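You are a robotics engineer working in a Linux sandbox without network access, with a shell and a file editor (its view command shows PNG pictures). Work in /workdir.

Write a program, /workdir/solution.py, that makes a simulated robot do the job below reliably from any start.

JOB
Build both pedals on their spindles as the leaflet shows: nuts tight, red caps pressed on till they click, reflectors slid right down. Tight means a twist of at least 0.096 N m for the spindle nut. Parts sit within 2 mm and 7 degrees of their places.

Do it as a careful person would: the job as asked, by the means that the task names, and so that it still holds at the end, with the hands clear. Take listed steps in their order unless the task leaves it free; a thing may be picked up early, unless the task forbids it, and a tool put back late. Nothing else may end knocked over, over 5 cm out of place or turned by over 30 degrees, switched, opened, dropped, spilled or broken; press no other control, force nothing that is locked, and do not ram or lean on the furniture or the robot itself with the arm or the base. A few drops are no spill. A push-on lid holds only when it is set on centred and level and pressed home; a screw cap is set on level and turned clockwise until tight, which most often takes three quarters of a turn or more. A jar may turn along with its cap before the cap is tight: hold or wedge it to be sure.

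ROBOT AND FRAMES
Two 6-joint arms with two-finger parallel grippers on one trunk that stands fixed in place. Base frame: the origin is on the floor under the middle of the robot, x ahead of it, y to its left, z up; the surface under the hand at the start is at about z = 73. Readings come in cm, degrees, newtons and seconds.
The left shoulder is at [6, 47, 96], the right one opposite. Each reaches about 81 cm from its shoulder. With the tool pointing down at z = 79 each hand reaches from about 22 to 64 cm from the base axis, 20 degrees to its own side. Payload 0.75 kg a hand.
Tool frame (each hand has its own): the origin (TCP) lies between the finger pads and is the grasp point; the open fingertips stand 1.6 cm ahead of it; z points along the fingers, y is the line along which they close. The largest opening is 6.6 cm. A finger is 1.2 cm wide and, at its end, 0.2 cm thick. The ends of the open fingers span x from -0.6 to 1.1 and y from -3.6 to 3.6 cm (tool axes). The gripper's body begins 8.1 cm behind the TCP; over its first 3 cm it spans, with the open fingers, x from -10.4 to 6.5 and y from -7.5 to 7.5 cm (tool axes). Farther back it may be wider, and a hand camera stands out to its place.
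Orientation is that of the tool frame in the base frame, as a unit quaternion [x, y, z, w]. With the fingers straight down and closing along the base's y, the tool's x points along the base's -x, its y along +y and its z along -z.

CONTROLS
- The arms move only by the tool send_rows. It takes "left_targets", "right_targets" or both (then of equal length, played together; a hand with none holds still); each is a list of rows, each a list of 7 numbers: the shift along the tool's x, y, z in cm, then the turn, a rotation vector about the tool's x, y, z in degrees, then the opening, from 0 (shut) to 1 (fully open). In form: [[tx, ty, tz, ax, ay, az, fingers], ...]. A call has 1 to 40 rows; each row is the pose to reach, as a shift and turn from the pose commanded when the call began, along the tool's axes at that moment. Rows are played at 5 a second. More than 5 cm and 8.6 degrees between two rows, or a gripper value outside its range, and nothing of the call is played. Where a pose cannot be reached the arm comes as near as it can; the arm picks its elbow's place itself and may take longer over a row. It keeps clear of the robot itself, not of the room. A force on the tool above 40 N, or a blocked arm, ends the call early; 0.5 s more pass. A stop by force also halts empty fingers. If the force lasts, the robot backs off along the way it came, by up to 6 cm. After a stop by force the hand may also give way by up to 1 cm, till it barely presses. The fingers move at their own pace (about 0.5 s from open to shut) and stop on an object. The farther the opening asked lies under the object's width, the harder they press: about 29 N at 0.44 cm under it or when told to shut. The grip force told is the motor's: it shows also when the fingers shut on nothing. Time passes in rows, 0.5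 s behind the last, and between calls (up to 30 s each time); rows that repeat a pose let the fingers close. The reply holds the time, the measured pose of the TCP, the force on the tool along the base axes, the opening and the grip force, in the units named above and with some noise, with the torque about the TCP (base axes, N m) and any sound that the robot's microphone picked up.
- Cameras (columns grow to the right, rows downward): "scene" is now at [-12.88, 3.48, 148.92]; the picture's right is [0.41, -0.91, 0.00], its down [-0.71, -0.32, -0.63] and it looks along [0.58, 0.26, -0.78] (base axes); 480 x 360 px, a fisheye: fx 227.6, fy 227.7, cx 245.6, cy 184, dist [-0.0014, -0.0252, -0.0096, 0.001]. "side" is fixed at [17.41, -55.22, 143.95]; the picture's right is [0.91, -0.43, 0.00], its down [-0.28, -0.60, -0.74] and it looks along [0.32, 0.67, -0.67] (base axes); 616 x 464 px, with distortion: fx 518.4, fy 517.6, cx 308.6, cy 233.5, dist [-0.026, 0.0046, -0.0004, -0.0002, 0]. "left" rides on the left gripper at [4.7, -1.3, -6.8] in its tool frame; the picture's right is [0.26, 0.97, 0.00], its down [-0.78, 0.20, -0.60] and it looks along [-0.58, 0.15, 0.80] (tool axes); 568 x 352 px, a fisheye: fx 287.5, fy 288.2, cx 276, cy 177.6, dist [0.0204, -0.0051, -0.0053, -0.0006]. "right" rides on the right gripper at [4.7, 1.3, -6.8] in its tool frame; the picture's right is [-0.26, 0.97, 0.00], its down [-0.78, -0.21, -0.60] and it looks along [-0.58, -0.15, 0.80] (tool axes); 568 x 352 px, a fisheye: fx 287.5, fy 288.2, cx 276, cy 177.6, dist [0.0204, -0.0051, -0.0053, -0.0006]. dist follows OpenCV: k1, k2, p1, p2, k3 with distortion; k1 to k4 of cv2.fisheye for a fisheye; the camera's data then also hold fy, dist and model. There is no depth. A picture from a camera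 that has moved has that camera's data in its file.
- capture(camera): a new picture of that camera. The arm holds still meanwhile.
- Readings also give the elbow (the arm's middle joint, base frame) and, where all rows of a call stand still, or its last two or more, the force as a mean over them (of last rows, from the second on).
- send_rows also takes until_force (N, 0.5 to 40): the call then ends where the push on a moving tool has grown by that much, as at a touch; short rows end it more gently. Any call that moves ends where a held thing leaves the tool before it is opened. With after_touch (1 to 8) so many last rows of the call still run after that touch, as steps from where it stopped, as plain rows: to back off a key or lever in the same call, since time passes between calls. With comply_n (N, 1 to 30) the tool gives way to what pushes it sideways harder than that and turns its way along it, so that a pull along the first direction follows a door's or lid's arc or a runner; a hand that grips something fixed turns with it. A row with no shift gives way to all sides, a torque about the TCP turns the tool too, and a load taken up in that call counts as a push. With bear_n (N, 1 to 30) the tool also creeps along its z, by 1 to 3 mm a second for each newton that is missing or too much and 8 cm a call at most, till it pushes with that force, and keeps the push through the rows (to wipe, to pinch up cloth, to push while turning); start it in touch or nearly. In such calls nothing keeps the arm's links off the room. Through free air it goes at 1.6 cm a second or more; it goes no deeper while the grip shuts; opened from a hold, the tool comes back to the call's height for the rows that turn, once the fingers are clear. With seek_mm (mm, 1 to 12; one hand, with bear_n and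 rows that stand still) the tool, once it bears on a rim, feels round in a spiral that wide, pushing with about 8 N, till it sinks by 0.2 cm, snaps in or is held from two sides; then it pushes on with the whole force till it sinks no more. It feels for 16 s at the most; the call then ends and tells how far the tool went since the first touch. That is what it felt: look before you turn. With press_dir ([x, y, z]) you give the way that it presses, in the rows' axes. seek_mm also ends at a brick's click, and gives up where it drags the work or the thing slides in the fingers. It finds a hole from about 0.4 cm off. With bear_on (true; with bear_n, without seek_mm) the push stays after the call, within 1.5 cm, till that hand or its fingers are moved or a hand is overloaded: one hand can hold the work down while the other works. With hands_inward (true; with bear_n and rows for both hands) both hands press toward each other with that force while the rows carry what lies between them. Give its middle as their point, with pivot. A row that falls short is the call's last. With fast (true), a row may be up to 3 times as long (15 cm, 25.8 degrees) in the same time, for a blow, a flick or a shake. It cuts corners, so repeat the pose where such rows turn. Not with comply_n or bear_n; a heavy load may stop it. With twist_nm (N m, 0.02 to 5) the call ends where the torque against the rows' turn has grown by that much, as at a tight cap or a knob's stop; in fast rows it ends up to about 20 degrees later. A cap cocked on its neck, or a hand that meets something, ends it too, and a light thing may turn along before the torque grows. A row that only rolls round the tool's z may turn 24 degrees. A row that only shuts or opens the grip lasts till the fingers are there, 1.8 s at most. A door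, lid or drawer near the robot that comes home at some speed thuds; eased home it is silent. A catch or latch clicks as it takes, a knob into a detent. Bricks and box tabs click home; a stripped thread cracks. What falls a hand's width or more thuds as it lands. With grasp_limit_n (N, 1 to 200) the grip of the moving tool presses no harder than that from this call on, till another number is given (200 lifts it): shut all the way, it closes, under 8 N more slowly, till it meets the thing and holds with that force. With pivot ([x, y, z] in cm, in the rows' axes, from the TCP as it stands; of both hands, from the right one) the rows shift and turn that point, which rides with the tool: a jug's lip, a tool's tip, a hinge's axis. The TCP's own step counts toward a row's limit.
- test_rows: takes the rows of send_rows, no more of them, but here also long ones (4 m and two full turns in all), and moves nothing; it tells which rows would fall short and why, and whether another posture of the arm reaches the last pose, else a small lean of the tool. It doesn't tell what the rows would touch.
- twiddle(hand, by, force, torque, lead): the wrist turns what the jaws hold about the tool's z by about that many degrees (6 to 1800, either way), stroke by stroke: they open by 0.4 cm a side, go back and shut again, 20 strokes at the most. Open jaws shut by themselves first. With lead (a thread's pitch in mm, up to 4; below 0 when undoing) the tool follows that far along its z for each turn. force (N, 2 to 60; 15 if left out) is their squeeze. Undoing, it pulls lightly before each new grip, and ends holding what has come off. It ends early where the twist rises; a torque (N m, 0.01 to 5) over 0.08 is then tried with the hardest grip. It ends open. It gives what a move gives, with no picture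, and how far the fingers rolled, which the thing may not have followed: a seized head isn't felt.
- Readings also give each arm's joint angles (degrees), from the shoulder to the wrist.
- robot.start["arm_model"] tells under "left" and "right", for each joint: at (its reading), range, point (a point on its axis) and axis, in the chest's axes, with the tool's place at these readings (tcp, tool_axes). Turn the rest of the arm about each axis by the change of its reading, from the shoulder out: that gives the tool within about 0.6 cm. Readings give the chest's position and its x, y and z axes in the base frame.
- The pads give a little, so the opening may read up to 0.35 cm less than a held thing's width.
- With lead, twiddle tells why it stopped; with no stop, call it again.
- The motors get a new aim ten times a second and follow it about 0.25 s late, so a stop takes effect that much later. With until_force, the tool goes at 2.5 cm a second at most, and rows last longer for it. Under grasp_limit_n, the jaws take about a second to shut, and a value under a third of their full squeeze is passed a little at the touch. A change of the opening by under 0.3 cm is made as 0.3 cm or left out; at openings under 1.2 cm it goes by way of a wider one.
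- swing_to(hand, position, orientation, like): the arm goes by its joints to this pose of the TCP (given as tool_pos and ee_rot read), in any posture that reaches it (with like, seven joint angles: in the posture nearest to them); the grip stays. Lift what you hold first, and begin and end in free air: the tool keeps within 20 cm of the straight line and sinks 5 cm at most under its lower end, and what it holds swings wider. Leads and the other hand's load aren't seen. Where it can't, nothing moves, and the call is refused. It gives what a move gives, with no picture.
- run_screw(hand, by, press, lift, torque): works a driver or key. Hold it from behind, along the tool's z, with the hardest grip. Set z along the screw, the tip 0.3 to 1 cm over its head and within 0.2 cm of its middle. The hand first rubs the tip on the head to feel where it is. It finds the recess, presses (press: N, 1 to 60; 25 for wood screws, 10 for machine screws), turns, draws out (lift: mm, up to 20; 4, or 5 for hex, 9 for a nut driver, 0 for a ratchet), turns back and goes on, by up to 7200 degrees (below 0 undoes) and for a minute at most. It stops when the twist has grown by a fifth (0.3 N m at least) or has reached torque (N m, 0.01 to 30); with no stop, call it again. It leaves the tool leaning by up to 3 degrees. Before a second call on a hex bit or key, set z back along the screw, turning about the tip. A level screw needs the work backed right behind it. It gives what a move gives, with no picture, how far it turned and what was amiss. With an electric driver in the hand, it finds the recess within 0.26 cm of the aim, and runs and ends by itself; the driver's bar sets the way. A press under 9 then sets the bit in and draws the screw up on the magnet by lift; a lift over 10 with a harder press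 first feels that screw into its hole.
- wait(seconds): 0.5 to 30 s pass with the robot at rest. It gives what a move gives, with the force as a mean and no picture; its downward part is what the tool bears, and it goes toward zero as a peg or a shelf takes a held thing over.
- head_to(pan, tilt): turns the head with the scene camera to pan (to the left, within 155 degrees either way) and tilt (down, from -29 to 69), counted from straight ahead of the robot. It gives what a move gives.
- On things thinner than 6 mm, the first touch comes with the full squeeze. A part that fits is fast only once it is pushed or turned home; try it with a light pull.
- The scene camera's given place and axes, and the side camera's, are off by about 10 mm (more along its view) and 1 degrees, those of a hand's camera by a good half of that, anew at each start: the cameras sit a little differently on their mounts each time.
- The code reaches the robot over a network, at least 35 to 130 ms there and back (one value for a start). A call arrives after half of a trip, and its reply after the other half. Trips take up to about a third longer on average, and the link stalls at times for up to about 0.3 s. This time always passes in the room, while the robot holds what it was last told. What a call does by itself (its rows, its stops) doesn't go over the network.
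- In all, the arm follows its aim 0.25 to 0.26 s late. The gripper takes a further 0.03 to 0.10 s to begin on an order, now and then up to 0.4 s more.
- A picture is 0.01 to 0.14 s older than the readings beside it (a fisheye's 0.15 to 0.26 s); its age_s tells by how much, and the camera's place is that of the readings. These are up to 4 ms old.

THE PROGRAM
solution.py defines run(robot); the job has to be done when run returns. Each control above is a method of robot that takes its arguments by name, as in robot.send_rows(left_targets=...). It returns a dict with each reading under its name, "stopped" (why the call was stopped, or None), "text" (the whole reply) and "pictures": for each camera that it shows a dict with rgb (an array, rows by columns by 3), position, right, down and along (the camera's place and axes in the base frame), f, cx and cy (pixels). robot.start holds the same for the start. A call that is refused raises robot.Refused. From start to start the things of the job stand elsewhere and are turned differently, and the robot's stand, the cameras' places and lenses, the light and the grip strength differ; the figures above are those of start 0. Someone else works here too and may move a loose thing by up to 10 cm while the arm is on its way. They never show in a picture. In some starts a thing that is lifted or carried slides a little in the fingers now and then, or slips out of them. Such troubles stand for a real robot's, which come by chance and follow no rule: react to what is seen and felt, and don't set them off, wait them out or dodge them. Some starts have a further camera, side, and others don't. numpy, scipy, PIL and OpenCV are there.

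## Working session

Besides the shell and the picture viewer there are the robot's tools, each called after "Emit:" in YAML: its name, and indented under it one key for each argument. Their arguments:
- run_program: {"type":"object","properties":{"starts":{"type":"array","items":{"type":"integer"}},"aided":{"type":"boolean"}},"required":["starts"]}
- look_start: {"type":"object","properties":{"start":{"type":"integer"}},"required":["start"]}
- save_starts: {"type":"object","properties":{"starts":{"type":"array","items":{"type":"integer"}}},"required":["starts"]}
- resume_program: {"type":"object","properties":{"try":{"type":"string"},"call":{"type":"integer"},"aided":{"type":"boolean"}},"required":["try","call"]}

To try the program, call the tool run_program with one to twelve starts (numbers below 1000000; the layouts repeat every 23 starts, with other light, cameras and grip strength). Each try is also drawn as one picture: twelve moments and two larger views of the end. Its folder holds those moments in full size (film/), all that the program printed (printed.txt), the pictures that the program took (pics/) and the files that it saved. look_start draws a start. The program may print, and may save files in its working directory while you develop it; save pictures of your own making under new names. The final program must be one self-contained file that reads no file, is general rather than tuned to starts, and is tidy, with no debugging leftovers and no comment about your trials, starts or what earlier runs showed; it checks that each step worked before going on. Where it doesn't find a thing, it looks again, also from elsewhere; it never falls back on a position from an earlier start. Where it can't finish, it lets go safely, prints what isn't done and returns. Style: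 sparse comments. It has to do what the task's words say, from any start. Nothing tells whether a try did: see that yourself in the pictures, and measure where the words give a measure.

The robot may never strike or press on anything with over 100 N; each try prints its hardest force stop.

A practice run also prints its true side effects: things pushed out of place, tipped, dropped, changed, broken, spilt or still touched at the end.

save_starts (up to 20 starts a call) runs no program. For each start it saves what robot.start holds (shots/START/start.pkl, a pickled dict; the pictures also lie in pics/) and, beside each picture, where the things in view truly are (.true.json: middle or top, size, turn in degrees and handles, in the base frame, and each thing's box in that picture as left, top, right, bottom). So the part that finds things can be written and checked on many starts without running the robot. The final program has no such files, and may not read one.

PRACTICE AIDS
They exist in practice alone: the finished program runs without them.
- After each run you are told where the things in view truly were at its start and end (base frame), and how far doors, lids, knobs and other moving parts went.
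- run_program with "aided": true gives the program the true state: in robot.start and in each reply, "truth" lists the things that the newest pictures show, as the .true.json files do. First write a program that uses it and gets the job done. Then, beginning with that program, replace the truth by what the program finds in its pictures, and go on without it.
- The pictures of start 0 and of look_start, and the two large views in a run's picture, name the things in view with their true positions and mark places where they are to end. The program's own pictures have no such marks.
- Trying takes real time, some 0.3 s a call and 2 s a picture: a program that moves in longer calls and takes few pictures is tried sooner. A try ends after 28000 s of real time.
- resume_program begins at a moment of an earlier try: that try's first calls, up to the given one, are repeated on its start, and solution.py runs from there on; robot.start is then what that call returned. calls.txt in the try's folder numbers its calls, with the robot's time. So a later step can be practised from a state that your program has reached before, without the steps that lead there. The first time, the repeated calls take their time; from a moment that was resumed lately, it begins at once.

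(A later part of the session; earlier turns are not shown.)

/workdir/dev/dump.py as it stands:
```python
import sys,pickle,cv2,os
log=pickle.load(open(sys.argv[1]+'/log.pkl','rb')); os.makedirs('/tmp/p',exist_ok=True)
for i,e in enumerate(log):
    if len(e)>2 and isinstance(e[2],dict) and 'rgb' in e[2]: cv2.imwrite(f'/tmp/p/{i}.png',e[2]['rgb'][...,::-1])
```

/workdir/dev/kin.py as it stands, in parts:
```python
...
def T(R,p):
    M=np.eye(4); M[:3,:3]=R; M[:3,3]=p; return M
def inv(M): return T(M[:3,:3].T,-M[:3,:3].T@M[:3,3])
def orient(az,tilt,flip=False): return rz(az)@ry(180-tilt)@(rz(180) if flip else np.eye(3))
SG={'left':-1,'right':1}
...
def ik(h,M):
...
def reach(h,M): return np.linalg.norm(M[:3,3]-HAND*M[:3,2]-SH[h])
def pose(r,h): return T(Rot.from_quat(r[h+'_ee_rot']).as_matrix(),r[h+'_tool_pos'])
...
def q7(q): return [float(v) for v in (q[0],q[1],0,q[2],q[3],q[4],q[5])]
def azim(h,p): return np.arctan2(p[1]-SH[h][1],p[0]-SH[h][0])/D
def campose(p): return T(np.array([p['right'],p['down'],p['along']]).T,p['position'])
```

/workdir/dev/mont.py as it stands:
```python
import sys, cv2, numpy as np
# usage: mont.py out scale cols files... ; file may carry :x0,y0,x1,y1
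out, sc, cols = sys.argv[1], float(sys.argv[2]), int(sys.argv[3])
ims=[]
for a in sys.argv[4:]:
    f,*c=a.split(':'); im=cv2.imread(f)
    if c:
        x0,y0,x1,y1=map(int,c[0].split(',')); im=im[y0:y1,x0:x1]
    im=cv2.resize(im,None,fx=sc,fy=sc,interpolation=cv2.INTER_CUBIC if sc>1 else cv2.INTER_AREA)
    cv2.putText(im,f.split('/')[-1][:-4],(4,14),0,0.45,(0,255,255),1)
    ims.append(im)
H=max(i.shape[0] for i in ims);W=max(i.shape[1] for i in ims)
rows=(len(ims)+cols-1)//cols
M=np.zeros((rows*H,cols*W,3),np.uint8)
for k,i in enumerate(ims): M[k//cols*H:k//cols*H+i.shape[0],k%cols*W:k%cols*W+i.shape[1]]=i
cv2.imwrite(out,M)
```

View /tmp/a.png

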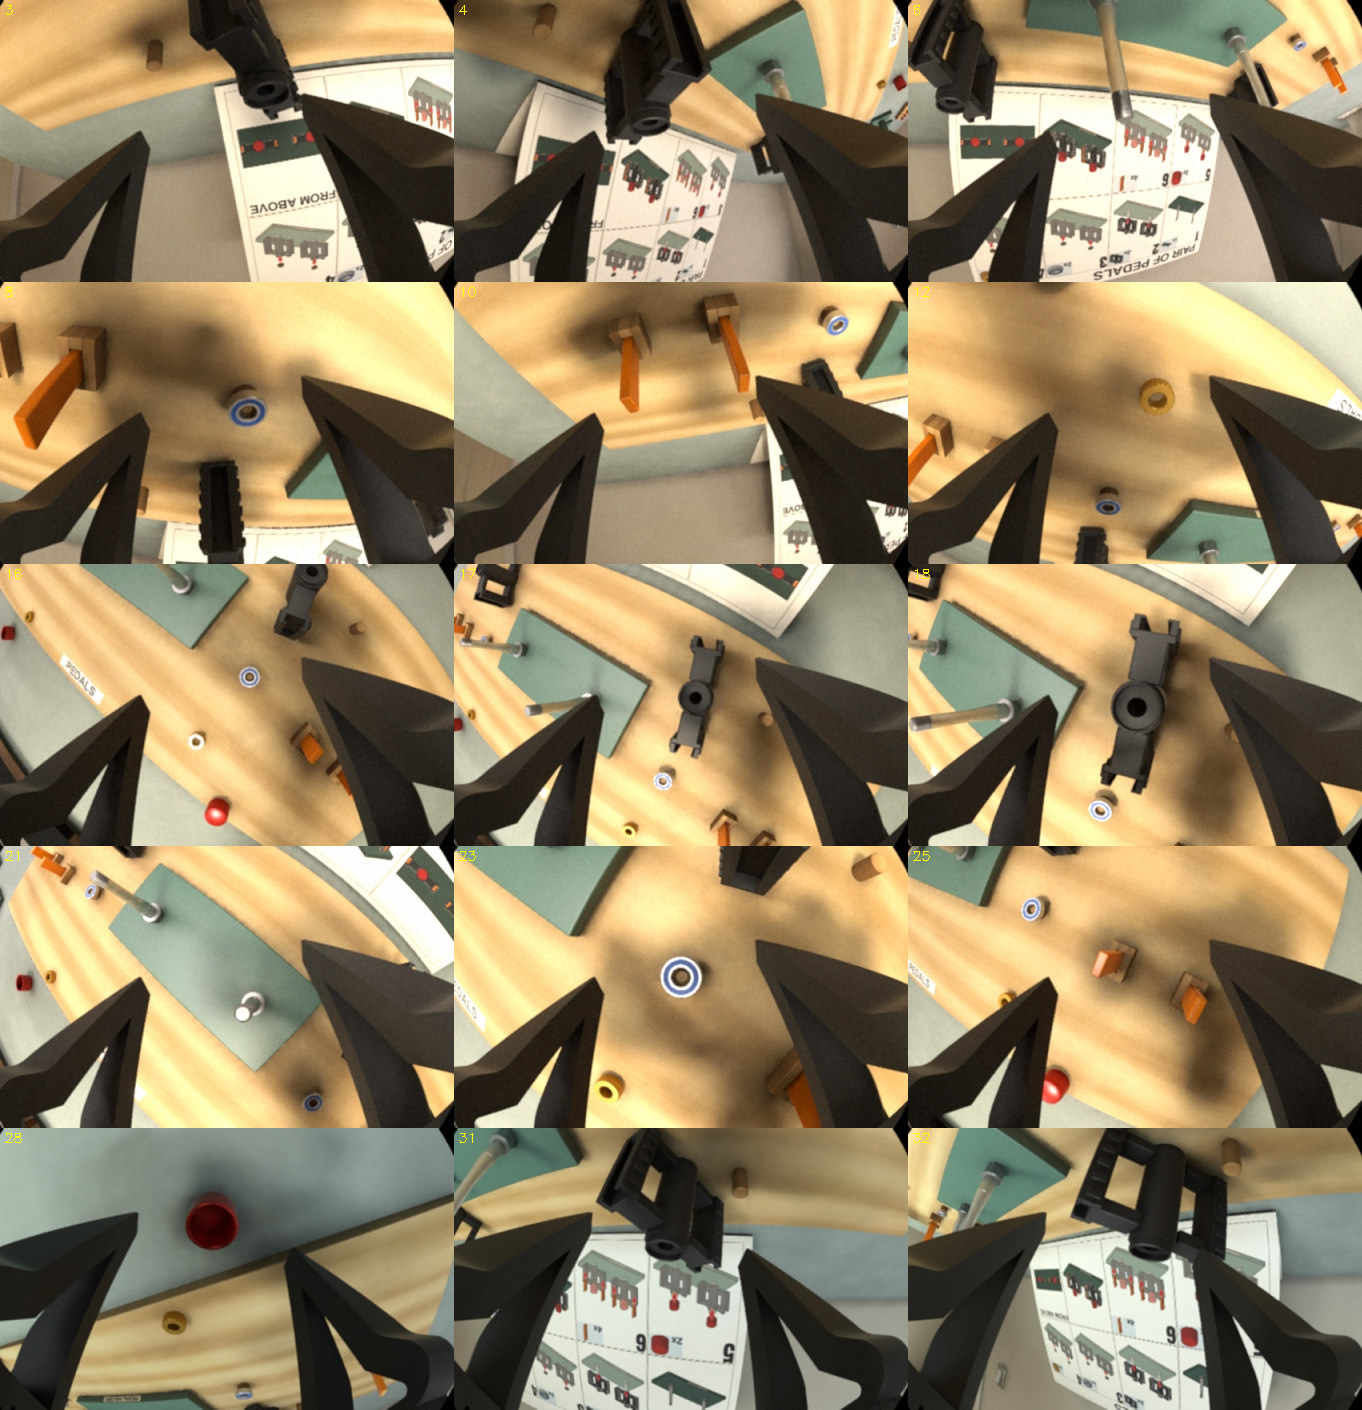

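```bash
cd /tmp/p; python3 - <<'EOF'
import cv2,numpy as np
def g(n,box,s,gam):
    im=cv2.imread(f'{n}.png')[box[1]:box[3],box[0]:box[2]]
    im=(255*(im/255.)**gam).astype(np.uint8)
    return cv2.resize(im,None,fx=s,fy=s,interpolation=cv2.INTER_CUBIC)
M=np.zeros((1240,1400,3),np.uint8)
def put(i,x,y): M[y:y+i.shape[0],x:x+i.shape[1]]=i
put(g(18,(225,55,355,295),3,0.5),0,0)
put(g(32,(190,0,420,180),3,0.5)[:,:620],390,0)
put(g(4,(180,0,330,190),2.6,0.5),1010,0)
put(g(6,(210,0,310,160),3.2,0.8),0,720)
put(g(12,(275,110,345,180),4,0.8),330,720)
put(g(8,(230,200,320,352),3.4,0.45),620,720)
put(g(18,(0,150,150,220),3,0.9),930,720)
put(g(8,(275,125,345,190),4,0.8),330,980)
put(g(8,(10,45,140,215),1.8,0.8),930,930)
put(g(28,(220,70,310,160),2.6,0.6),1166,930)
cv2.imwrite('/tmp/a.png',M)
EOF
```

```text
(no output)
```

View /tmp/a.png

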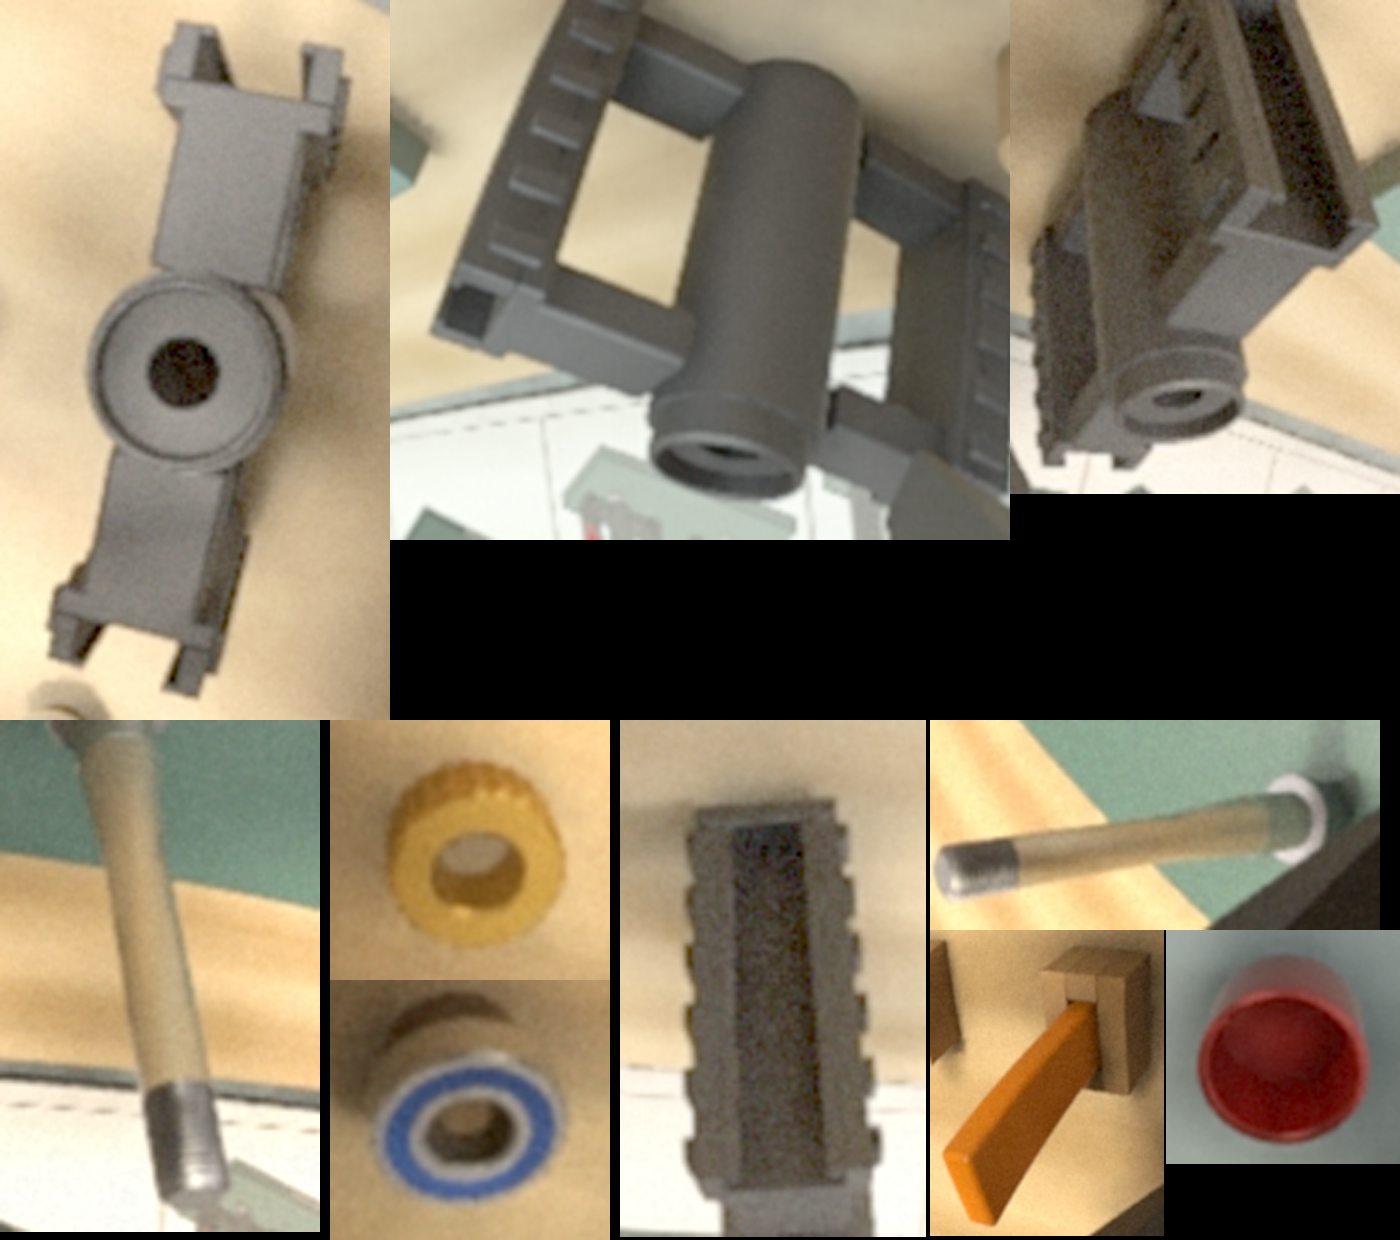

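```bash
cd /workdir; cat > solution.py <<'EOF'
import sys; sys.path.insert(0,'/workdir/dev')
from kin import *
import time
def run(robot):
    log=[('start',robot.start,None)]
    y0=np.mean([t['centre'][1] for t in robot.start['truth'] if t['name']=='pedal bearing'])
    def snap(h,M):
        robot.wait(seconds=0.7)
        r=robot.capture(camera=h); rr=robot.wait(seconds=0.5)
        log.append((h,rr,r['pictures'][h],M,r.get('truth')))
    def go(h,p,daz,tilt,flip=False):
        s=-SG[h]
        p=np.array([p[0],y0+s*p[1],p[2]],float)
        while True:
            M=T(orient(azim(h,p)-s*daz,tilt,flip),p)
            if reach(h,M)<58.8 or tilt>60: break
            tilt+=2
        qs=ik(h,M)
        if not qs: print('no ik',h,p,daz,tilt,flip,reach(h,M)); return
        try: robot.swing_to(hand=h,position=p.tolist(),orientation=Rot.from_matrix(M[:3,:3]).as_quat().tolist(),like=q7(qs[0]))
        except robot.Refused as e: print('refused',p,e); return
        snap(h,M)
    t=time.time()
    for h in ('right','left'):
        go(h,[42,22,100],0,0)
        go(h,[48,14,92],0,0)
        go(h,[55,12,92],-25,25)
        go(h,[55,12,92],25,25)
        go(h,[45,20,100],20,30,True)
        go(h,[45,20,86],15,20,True)
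        for w in (0.7,0.45,0.25,0.1,0.0,1):
            robot.send_rows(**{h+'_targets':[[0,0,0,0,0,0,w]]*2})
            if w<1: snap(h,None)
        go(h,[55,18,92],30,30,True)
        go(h,[62,16,92],15,35,True)
        go(h,[58.5,5.25,95],15,40,True)
        go(h,[58.5,5.25,90],15,40,True)
        go(h,[58.5,5.25,90],35,45,True)
        go(h,[54.5,27,90],15,30,True)
        go(h,[40,28,100],15,30,True)
    print(time.time()-t)
    pickle.dump(log,open('log.pkl','wb'))
EOF
```

```text
(no output)
```

Emit:
run_program:
  starts: [1,2,3,7]
  aided: true

```text
start 1: the program ran to its end; ended at 142 s after 146 calls; force stops 0; side effects: none; picture: runs/005_start1/film.png
truly, at the start (base frame, cm): pedal body middle [67.1, 13.0, 77.7], turned 76.0 degrees; pedal bearing middle [55.5, 11.0, 75.3], turned -90.0 degrees; amber reflector middle [54.5, 19.0, 77.0], turned -90.0 degrees; amber reflector middle [54.5, 24.5, 77.0], turned -90.0 degrees; pedal body middle [69.0, -25.4, 77.7], turned -108.0 degrees; pedal bearing middle [55.5, -22.0, 75.3], turned -90.0 degrees; amber reflector middle [54.5, -30.0, 77.0], turned -90.0 degrees; amber reflector middle [54.5, -35.5, 77.0], turned -90.0 degrees; spindle nut middle [42.8, 1.6, 74.6], turned 107.0 degrees; dust cap middle [39.1, 14.4, 74.1], turned -82.0 degrees; spindle nut middle [47.0, -22.0, 74.6], turned -90.0 degrees; dust cap middle [43.2, -26.7, 75.3], turned -118.0 degrees; blue nipple driver middle [36.2, 44.0, 79.6], turned -90.0 degrees; driver holder middle [36.0, 44.0, 75.3], turned -90.0 degrees; rim plug middle [25.3, 42.6, 75.2], turned -90.0 degrees; rim plug middle [21.7, 42.6, 75.2], turned -90.0 degrees
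truly, at the end (base frame, cm): pedal body middle [67.1, 13.0, 77.7], turned 76.0 degrees; pedal bearing middle [55.5, 11.0, 75.3], turned -90.0 degrees; amber reflector middle [54.5, 19.0, 77.0], turned -90.0 degrees; amber reflector middle [54.5, 24.5, 77.0], turned -90.0 degrees; pedal body middle [69.0, -25.4, 77.7], turned -108.0 degrees; pedal bearing middle [55.5, -22.0, 75.3], turned -90.0 degrees; amber reflector middle [54.5, -30.0, 77.0], turned -90.0 degrees; amber reflector middle [54.5, -35.5, 77.0], turned -90.0 degrees; spindle nut middle [42.8, 1.6, 74.6], turned 107.0 degrees; dust cap middle [39.1, 14.4, 74.1], turned -82.0 degrees; spindle nut middle [47.0, -22.0, 74.6], turned -90.0 degrees; dust cap middle [43.2, -26.7, 75.3], turned -118.0 degrees; blue nipple driver middle [36.2, 44.0, 79.6], turned -90.0 degrees; driver holder middle [36.0, 44.0, 75.3], turned -90.0 degrees; rim plug middle [25.3, 42.6, 75.2], turned -90.0 degrees; rim plug middle [21.7, 42.6, 75.2], turned -90.0 degrees
100.60480070114136

start 2: the program ran to its end; ended at 135 s after 146 calls; force stops 0; side effects: none; picture: runs/005_start2/film.png
truly, at the start (base frame, cm): pedal body middle [66.1, 23.5, 77.7], turned -23.0 degrees; pedal bearing middle [55.5, 21.0, 75.3], turned -90.0 degrees; amber reflector middle [54.5, 29.0, 77.0], turned -90.0 degrees; amber reflector middle [54.5, 34.5, 77.0], turned -90.0 degrees; pedal body middle [67.6, -16.1, 77.7], turned -52.0 degrees; pedal bearing middle [55.5, -12.0, 75.3], turned -90.0 degrees; amber reflector middle [54.5, -20.0, 77.0], turned -90.0 degrees; amber reflector middle [54.5, -25.5, 77.0], turned -90.0 degrees; spindle nut middle [41.1, 26.9, 74.6], turned 125.0 degrees; dust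 cap middle [46.5, 29.0, 75.3], turned -90.0 degrees; spindle nut middle [47.0, -12.0, 74.6], turned -90.0 degrees; dust cap middle [39.4, -17.0, 74.6], turned -49.0 degrees; blue nipple driver middle [36.2, 54.0, 79.6], turned -90.0 degrees; pedal parts board middle [56.5, 4.5, 74.7], turned -90.0 degrees; rim plug middle [25.3, 52.6, 75.2], turned -90.0 degrees; pedal holder middle [58.5, 4.5, 79.6], turned -90.0 degrees
truly, at the end (base frame, cm): pedal body middle [66.1, 23.5, 77.7], turned -23.0 degrees; pedal bearing middle [55.5, 21.0, 75.3], turned -90.0 degrees; amber reflector middle [54.5, 29.0, 77.0], turned -90.0 degrees; amber reflector middle [54.5, 34.5, 77.0], turned -90.0 degrees; pedal body middle [67.6, -16.1, 77.7], turned -52.0 degrees; pedal bearing middle [55.5, -12.0, 75.3], turned -90.0 degrees; amber reflector middle [54.5, -20.0, 77.0], turned -90.0 degrees; amber reflector middle [54.5, -25.5, 77.0], turned -90.0 degrees; spindle nut middle [41.1, 26.9, 74.6], turned 125.0 degrees; dust cap middle [46.5, 29.0, 75.3], turned -90.0 degrees; spindle nut middle [47.0, -12.0, 74.6], turned -90.0 degrees; dust cap middle [39.4, -17.0, 74.6], turned -49.0 degrees; blue nipple driver middle [36.2, 54.0, 79.6], turned -90.0 degrees; driver holder middle [36.0, 54.0, 75.3], turned -90.0 degrees; rim plug middle [25.3, 52.6, 75.2], turned -90.0 degrees; rim plug middle [21.7, 52.6, 75.2], turned -90.0 degrees
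94.42486262321472

start 3: the program ran to its end; ended at 137 s after 146 calls; force stops 0; side effects: none; picture: runs/005_start3/film.png
truly, at the start (base frame, cm): pedal body middle [68.2, 16.2, 77.7], turned 100.0 degrees; pedal bearing middle [55.5, 21.0, 75.3], turned -90.0 degrees; amber reflector middle [54.5, 29.0, 77.0], turned -90.0 degrees; amber reflector middle [54.5, 34.5, 77.0], turned -90.0 degrees; pedal body middle [59.5, -12.4, 77.7], turned -89.0 degrees; pedal bearing middle [55.5, -12.0, 75.3], turned -90.0 degrees; amber reflector middle [54.5, -20.0, 77.0], turned -90.0 degrees; amber reflector middle [54.5, -25.5, 77.0], turned -90.0 degrees; spindle nut middle [32.8, 19.2, 73.4], turned 166.0 degrees; dust cap middle [38.3, 25.4, 74.1], turned -161.0 degrees; spindle nut middle [47.4, -15.5, 74.6], turned 136.0 degrees; dust cap middle [46.5, -20.0, 75.3], turned -90.0 degrees; pedal parts board middle [56.5, 4.5, 74.7], turned -90.0 degrees; pedal holder middle [58.5, 4.5, 79.6], turned -90.0 degrees; blue nipple driver middle [36.2, 54.0, 79.6], turned -90.0 degrees; driver holder middle [36.0, 54.0, 75.3], turned -90.0 degrees
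truly, at the end (base frame, cm): pedal body middle [68.2, 16.2, 77.7], turned 100.0 degrees; pedal bearing middle [55.5, 21.0, 75.3], turned -90.0 degrees; amber reflector middle [54.5, 29.0, 77.0], turned -90.0 degrees; amber reflector middle [54.5, 34.5, 77.0], turned -90.0 degrees; pedal body middle [59.5, -12.4, 77.7], turned -89.0 degrees; pedal bearing middle [55.5, -12.0, 75.3], turned -90.0 degrees; amber reflector middle [54.5, -20.0, 77.0], turned -90.0 degrees; amber reflector middle [54.5, -25.5, 77.0], turned -90.0 degrees; spindle nut middle [32.8, 19.2, 73.4], turned 166.0 degrees; dust cap middle [38.3, 25.4, 74.1], turned -161.0 degrees; spindle nut middle [47.4, -15.5, 74.6], turned 136.0 degrees; dust cap middle [46.5, -20.0, 75.3], turned -90.0 degrees; blue nipple driver middle [36.2, 54.0, 79.6], turned -90.0 degrees; driver holder middle [36.0, 54.0, 75.3], turned -90.0 degrees; rim plug middle [25.3, 52.6, 75.2], turned -90.0 degrees; rim plug middle [21.7, 52.6, 75.2], turned -90.0 degrees
94.15411710739136

start 7: the program ran to its end; ended at 136 s after 146 calls; force stops 0; side effects: none; picture: runs/005_start7/film.png
truly, at the start (base frame, cm): pedal body middle [62.5, 20.5, 77.7], turned 122.0 degrees; pedal bearing middle [55.5, 16.0, 75.3], turned -90.0 degrees; amber reflector middle [54.5, 24.0, 77.0], turned -90.0 degrees; amber reflector middle [54.5, 29.5, 77.0], turned -90.0 degrees; pedal body middle [67.1, -6.6, 77.7], turned 72.0 degrees; pedal bearing middle [55.5, -17.0, 75.3], turned -90.0 degrees; amber reflector middle [54.5, -25.0, 77.0], turned -90.0 degrees; amber reflector middle [54.5, -30.5, 77.0], turned -90.0 degrees; spindle nut middle [46.8, 4.9, 74.6], turned -61.0 degrees; dust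 cap middle [43.9, 20.2, 75.3], turned -136.0 degrees; spindle nut middle [39.5, -17.0, 73.4], turned -142.0 degrees; dust cap middle [42.8, -22.7, 75.3], turned -90.0 degrees; blue nipple driver middle [36.2, 49.0, 79.6], turned -90.0 degrees; driver holder middle [36.0, 49.0, 75.3], turned -90.0 degrees; pedal parts board middle [56.5, -0.5, 74.7], turned -90.0 degrees; pedal holder middle [58.5, -0.5, 79.6], turned -90.0 degrees
truly, at the end (base frame, cm): pedal body middle [62.5, 20.5, 77.7], turned 122.0 degrees; pedal bearing middle [55.5, 16.0, 75.3], turned -90.0 degrees; amber reflector middle [54.5, 24.0, 77.0], turned -90.0 degrees; amber reflector middle [54.5, 29.5, 77.0], turned -90.0 degrees; pedal body middle [67.1, -6.6, 77.7], turned 72.0 degrees; pedal bearing middle [55.5, -17.0, 75.3], turned -90.0 degrees; amber reflector middle [54.5, -25.0, 77.0], turned -90.0 degrees; amber reflector middle [54.5, -30.5, 77.0], turned -90.0 degrees; spindle nut middle [46.8, 4.9, 74.6], turned -61.0 degrees; dust cap middle [43.9, 20.2, 75.3], turned -136.0 degrees; spindle nut middle [39.5, -17.0, 73.4], turned -142.0 degrees; dust cap middle [42.8, -22.7, 75.3], turned -90.0 degrees; blue nipple driver middle [36.2, 49.0, 79.6], turned -90.0 degrees; driver holder middle [36.0, 49.0, 75.3], turned -90.0 degrees; rim plug middle [25.3, 47.6, 75.2], turned -90.0 degrees; rim plug middle [21.7, 47.6, 75.2], turned -90.0 degrees
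94.47491645812988
```

```bash
ls /workdir/runs
```

```text
003_start0
004_start0
005_start1
005_start2
005_start3
005_start7
```

```bash
cd /workdir
ls runs dev; python3 dev/dump.py runs/005_start2; cd /tmp/p; python3 /workdir/dev/mont.py /tmp/a.png 0.8 3 6.png 7.png 8.png 9.png 10.png 11.png 24.png 26.png 29.png
```

```text
dev:
__pycache__
dump.py
kin.py
mont.py

runs:
003_start0
004_start0
005_start1
005_start2
005_start3
005_start7
```

View /tmp/a.png

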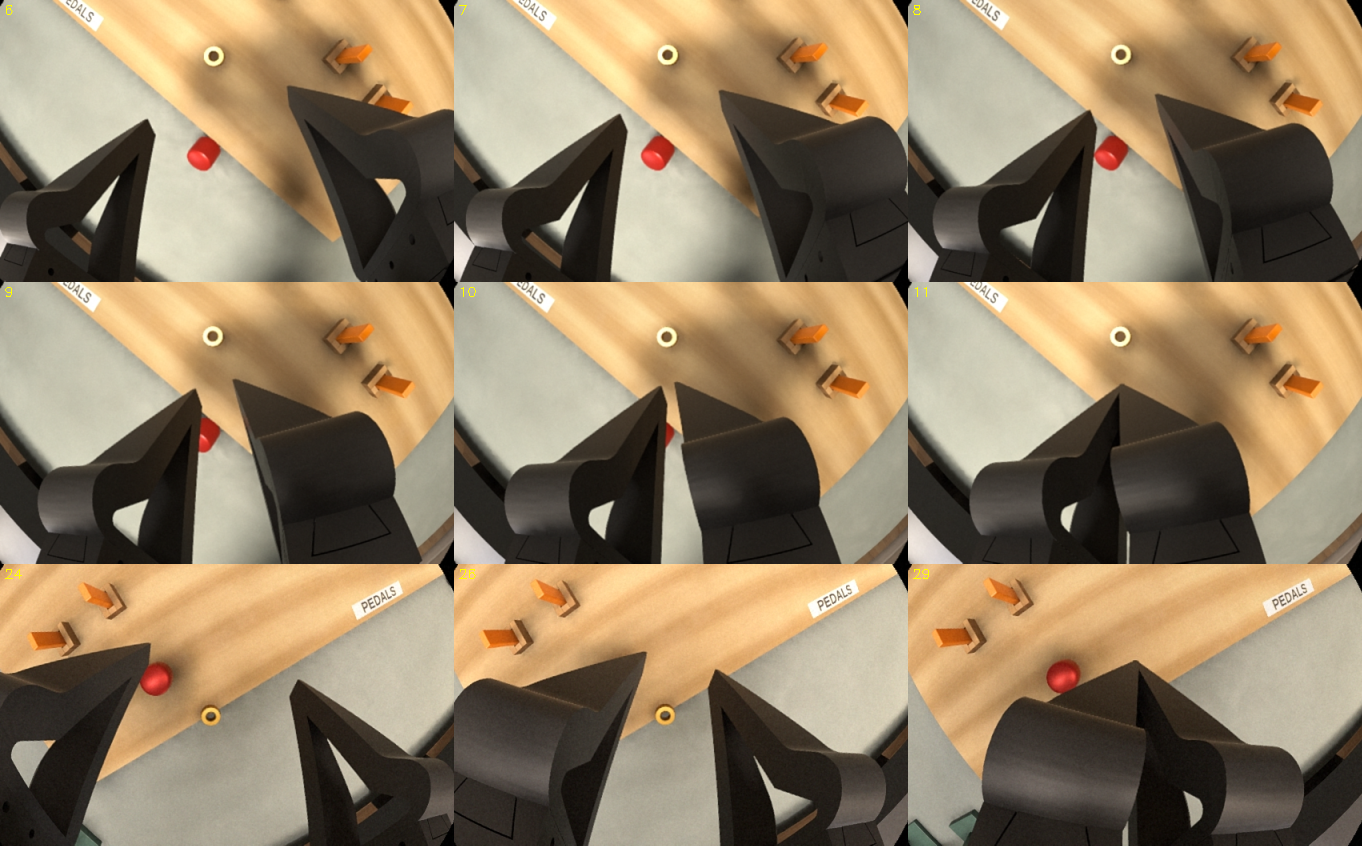

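```bash
cd /tmp/p; cat > /workdir/dev/zoom.py <<'EOF'
import sys,cv2,numpy as np
# zoom.py out scale gamma cols file:x0,y0,x1,y1 ...   (with pixel grid ticks)
out,s,gam,cols=sys.argv[1],float(sys.argv[2]),float(sys.argv[3]),int(sys.argv[4]); ims=[]
for a in sys.argv[5:]:
    f,c=a.split(':'); x0,y0,x1,y1=map(int,c.split(','))
    im=(255*(cv2.imread(f)[y0:y1,x0:x1]/255.)**gam).astype(np.uint8)
    im=cv2.resize(im,None,fx=s,fy=s,interpolation=cv2.INTER_CUBIC)
    st=20 if s>=2 else 40
    for x in range((x0//st+1)*st,x1,st):
        for y in range((y0//st+1)*st,y1,st): cv2.circle(im,(int((x-x0+.5)*s),int((y-y0+.5)*s)),1,(255,255,0),-1)
        if x%(2*st)==0: cv2.putText(im,str(x),(int((x-x0)*s)-12,12),0,.4,(255,0,0),1)
    for y in range((y0//st+1)*st,y1,st): cv2.putText(im,str(y),(0,int((y-y0)*s)+4),0,.4,(255,0,0),1)
    ims.append(im)
H=max(i.shape[0] for i in ims);W=max(i.shape[1] for i in ims)
M=np.zeros(((len(ims)+cols-1)//cols*H,cols*W,3),np.uint8)
for k,i in enumerate(ims): M[k//cols*H:k//cols*H+i.shape[0],k%cols*W:k%cols*W+i.shape[1]]=i
cv2.imwrite(out,M)
EOF
python3 /workdir/dev/zoom.py /tmp/a.png 2.4 0.55 1 6.png:0,90,568,352 9.png:0,90,568,352; python3 -c "
import pickle
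log=pickle.load(open('/workdir/runs/005_start2/log.pkl','rb'))
print([(i,e[1][e[0]+'_width']) for i,e in enumerate(log) if i in range(6,12)])"
```

```text
[(6, 6.6), (7, 4.59), (8, 3.0), (9, 1.71), (10, 0.6), (11, 0.0)]
```

View /tmp/a.png

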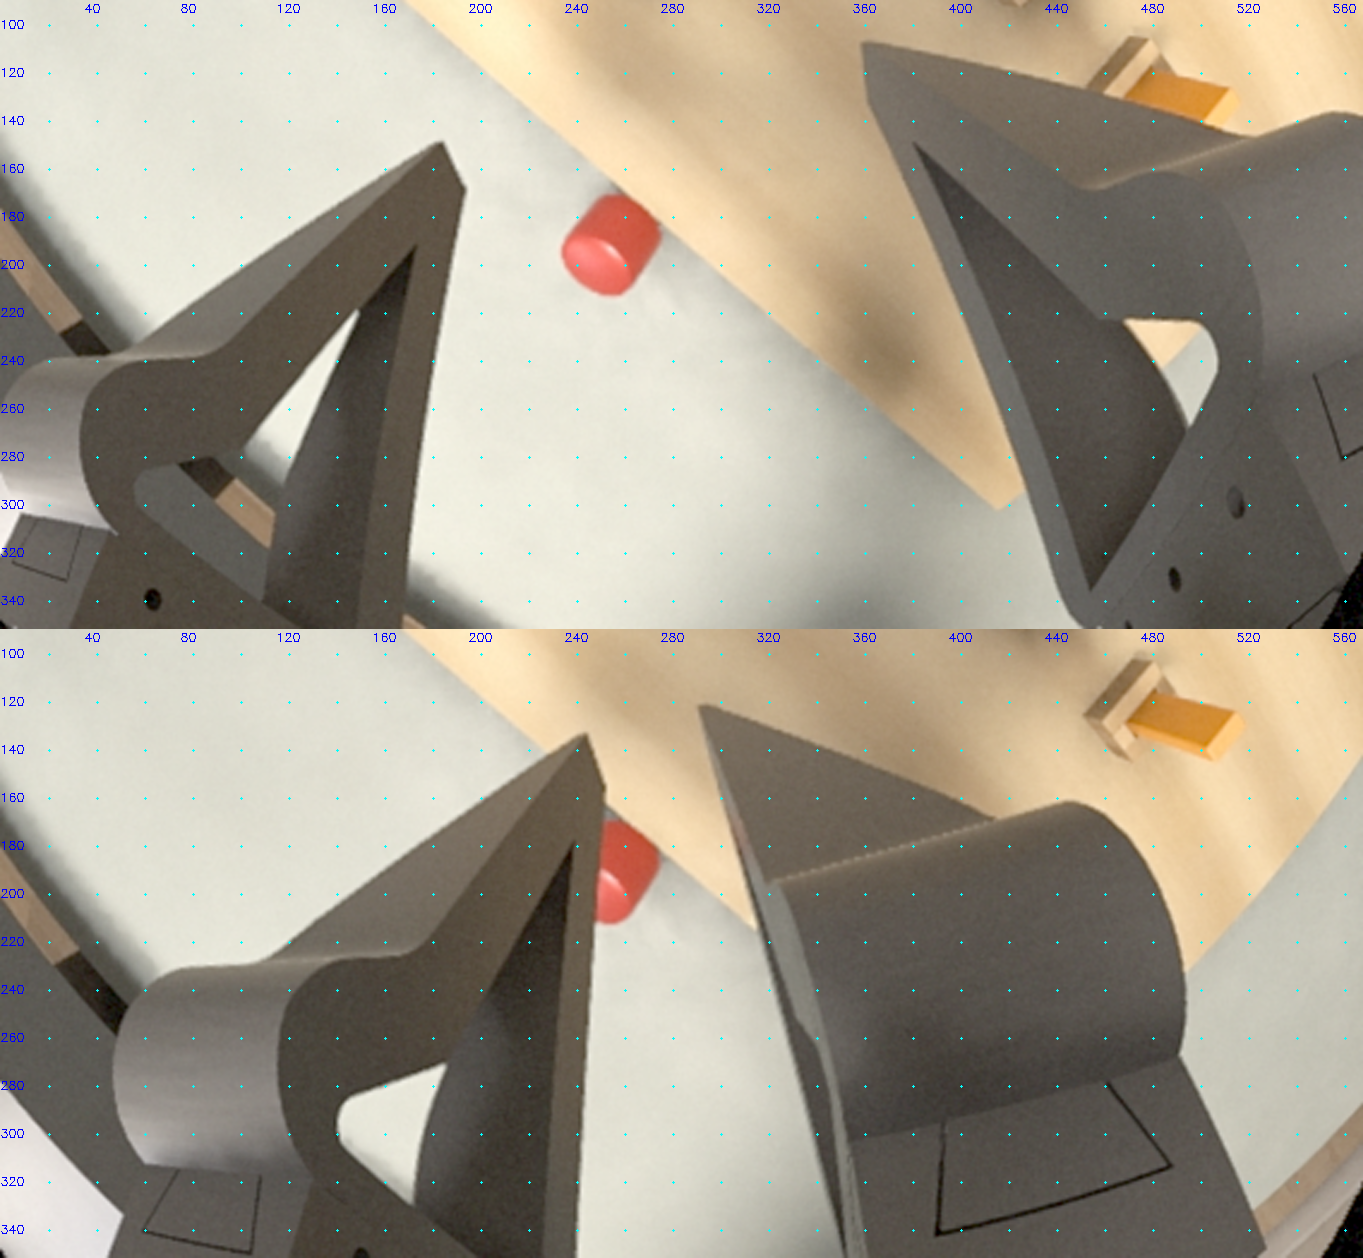

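```bash
cd /workdir; cat > dev/tri.py <<'EOF'
import sys; sys.path.insert(0,'/workdir/dev')
from kin import *
np.set_printoptions(precision=3,suppress=True,linewidth=200)
def ray(p,uv):
    x=np.array([(uv[0]-p['cx'])/p['f'],(uv[1]-p['cy'])/p['fy']]); td=np.linalg.norm(x); t=td; k=p['dist']
    for _ in range(10): t=td/(1+k[0]*t**2+k[1]*t**4+k[2]*t**6+k[3]*t**8)
    return np.r_[x/td*np.sin(t),np.cos(t)]
def tri(os_,ds):
    A=sum(np.eye(3)-np.outer(d,d) for d in ds); b=sum((np.eye(3)-np.outer(d,d))@o for o,d in zip(os_,ds)); X=np.linalg.solve(A,b)
    return X,[np.linalg.norm(np.cross(X-o,d)) for o,d in zip(os_,ds)]
if __name__=='__main__':
    log=pickle.load(open('runs/005_start2/log.pkl','rb'))
    for h in SG:
        Ms=np.array([inv(pose(e[1],h))@campose(e[2]) for e in log[1:] if e[0]==h]); print(h,np.round(np.median(Ms,0),4),Ms.std(0)[:3,3])
    p=log[6][2]; M=inv(pose(log[6][1],'right'))@campose(p)
    obs={'A':[(-3.3,184,149),(3.3,359.5,108),(-.855,243,133),(.855,291,121)],'B':[(-3.3,193.5,168),(3.3,361,133),(-.855,252,156)],'C':[(-3.3,172.5,192),(3.3,380,149),(-.855,238,182)],'D':[(-3.3,88,237),(3.3,456,169),(-.855,168,225),(.855,322,195)],'H':[(-3.3,63,339),(3.3,515,299)],'humpbase':[(-3.3,48,311),(-.855,128,318),(.855,352,302)]}
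    for k,o in obs.items():
        X,r=tri([M[:3,3]-[0,y,0] for y,_,_ in o],[M[:3,:3]@ray(p,(u,v)) for _,u,v in o]); print(k,X,np.round(r,3))
        if k=='A': off=X-np.array([0.6,0,1.6])
        print('   ->',X-off)
    c=M[:3,3]-off; print(c)
    def onplane(y,uv):
        d=M[:3,:3]@ray(p,uv); return c+d*(y-c[1])/d[1]
    for y,uv in [(-3.3,(168,340)),(3.3,(440,325)),(-3.3,(181,250)),(3.3,(420,265)),(-3.3,(60,239)),(-3.3,(40,252)),(-3.3,(33,272)),(-3.3,(38,295)),(-3.3,(48,311)),(3.3,(485,161)),(3.3,(510,175)),(3.3,(525,220))]: print(uv,onplane(y,uv))
    # outer edge: plane through A, D containing y
    A=np.array([.6,0,1.6])
    X,_=tri([M[:3,3]-[0,y,0] for y,_,_ in obs['D']],[M[:3,:3]@ray(p,(u,v)) for _,u,v in obs['D']]); Dp=X-off
    n=np.cross(Dp-A,[0,1,0])
    for y,uv in [(-3.3,(58,234)),(3.3,(520,146)),(-.855,(112,226)),(.855,(414,169)),(.855,(296,121)),(3.3,(440,125))]:
        d=M[:3,:3]@ray(p,uv); print('outer',c+d*(n@(A-c))/(n@d)-[0,y,0])
    for y,uv in [(.855,(446,162)),(-.855,(72,231))]:
        d=M[:3,:3]@ray(p,uv); print('hump',c+d*(-3.3-c[2])/d[2]-[0,y,0])
EOF
python3 dev/tri.py
```

```text
left [[ 0.255 -0.776 -0.577  4.739]
 [ 0.967  0.204  0.153 -1.261]
 [-0.001 -0.597  0.803 -6.78 ]
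 [ 0.     0.     0.     1.   ]] [0.028 0.017 0.02 ]
right [[-0.256 -0.775 -0.577  4.758]
 [ 0.967 -0.206 -0.152  1.271]
 [-0.001 -0.597  0.802 -6.743]
 [ 0.     0.     0.     1.   ]] [0.027 0.014 0.016]
A [ 0.496 -0.182  2.314] [0.02  0.04  0.037 0.029]
   -> [0.6 0.  1.6]
B [-0.534 -0.22   2.4  ] [0.066 0.054 0.013]
   -> [-0.431 -0.037  1.686]
C [ 0.119 -0.196  0.085] [0.102 0.032 0.121]
   -> [ 0.223 -0.013 -0.629]
D [ 2.225  0.084 -3.797] [0.142 0.147 0.318 0.303]
   -> [ 2.329  0.266 -4.512]
H [ 1.635  0.024 -5.657] [0.044 0.044]
   -> [ 1.738  0.206 -6.371]
humpbase [ 2.624  0.383 -5.617] [0.257 0.32  0.1  ]
   -> [ 2.728  0.566 -6.331]
[ 4.91   1.457 -7.473]
(168, 340) [-1.58 -3.3  -4.75]
(440, 325) [-0.847  3.3   -5.514]
(181, 250) [-1.135 -3.3   -1.837]
(420, 265) [-0.736  3.3   -4.035]
(60, 239) [ 2.602 -3.3   -4.72 ]
(40, 252) [ 2.816 -3.3   -5.236]
(33, 272) [ 2.74  -3.3   -5.622]
(38, 295) [ 2.448 -3.3   -5.889]
(48, 311) [ 2.13  -3.3   -6.004]
(485, 161) [ 2.977  3.3   -5.291]
(510, 175) [ 3.118  3.3   -5.735]
(525, 220) [ 2.883  3.3   -6.126]
outer [ 2.201 -1.06  -4.057]
outer [ 2.291  1.514 -4.377]
outer [ 2.226 -1.603 -4.145]
outer [ 2.269  1.975 -4.299]
outer [0.622 0.186 1.523]
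outer [ 1.738  0.961 -2.423]
hump [ 1.43   3.115 -3.3  ]
hump [ 1.616 -4.102 -3.3  ]
```

```bash
cd /workdir; cat > dev/tri2.py <<'EOF'
from tri import *
log=pickle.load(open('/workdir/runs/005_start2/log.pkl','rb'))
p=log[6][2]; M=inv(pose(log[6][1],'right'))@campose(p)
obs={'A-':[(-3.3,184,149),(-.855,243,133)],'A+':[(3.3,359.5,108),(.855,291,121)],'B-':[(-3.3,193.5,168),(-.855,252,156)],'C-':[(-3.3,172.5,192),(-.855,238,182)],'D-':[(-3.3,88,237),(-.855,168,225)],'D+':[(3.3,456,169),(.855,322,195)],'hb-':[(-3.3,48,311),(-.855,128,318)],
 'sq-':[(-3.3,28,331),(-.855,104,349)],'sq+':[(3.3,559,281),(.855,390,342)],'ho-':[(-3.3,8,304),(-.855,73,316)]}
for k,o in obs.items():
    X,r=tri([M[:3,3]-[0,y,0] for y,_,_ in o],[M[:3,:3]@ray(p,(u,v)) for _,u,v in o]); print(k,X,np.round(r,3))
EOF
cd dev; python3 tri2.py
```

```text
A- [ 0.396 -0.276  2.542] [0.007 0.007]
A+ [ 0.49  -0.175  2.311] [0.033 0.033]
B- [-0.501 -0.211  2.397] [0.039 0.039]
C- [-0.263 -0.495  0.643] [0.074 0.074]
D- [ 1.43  -1.053 -2.852] [0.015 0.015]
D+ [ 1.621  0.376 -3.135] [0.034 0.034]
hb- [ 1.356 -1.318 -4.941] [0.006 0.006]
sq- [ 1.538 -1.456 -5.605] [0.018 0.018]
sq+ [ 1.562  0.849 -5.714] [0.017 0.017]
ho- [ 2.065 -1.811 -5.324] [0.021 0.021]
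```

```bash
cd /tmp/p; python3 /workdir/dev/zoom.py /tmp/a.png 2.2 0.5 2 7.png:110,100,420,290 8.png:110,100,420,290 10.png:110,100,420,290 11.png:110,100,420,290
```

```text
(no output)
```

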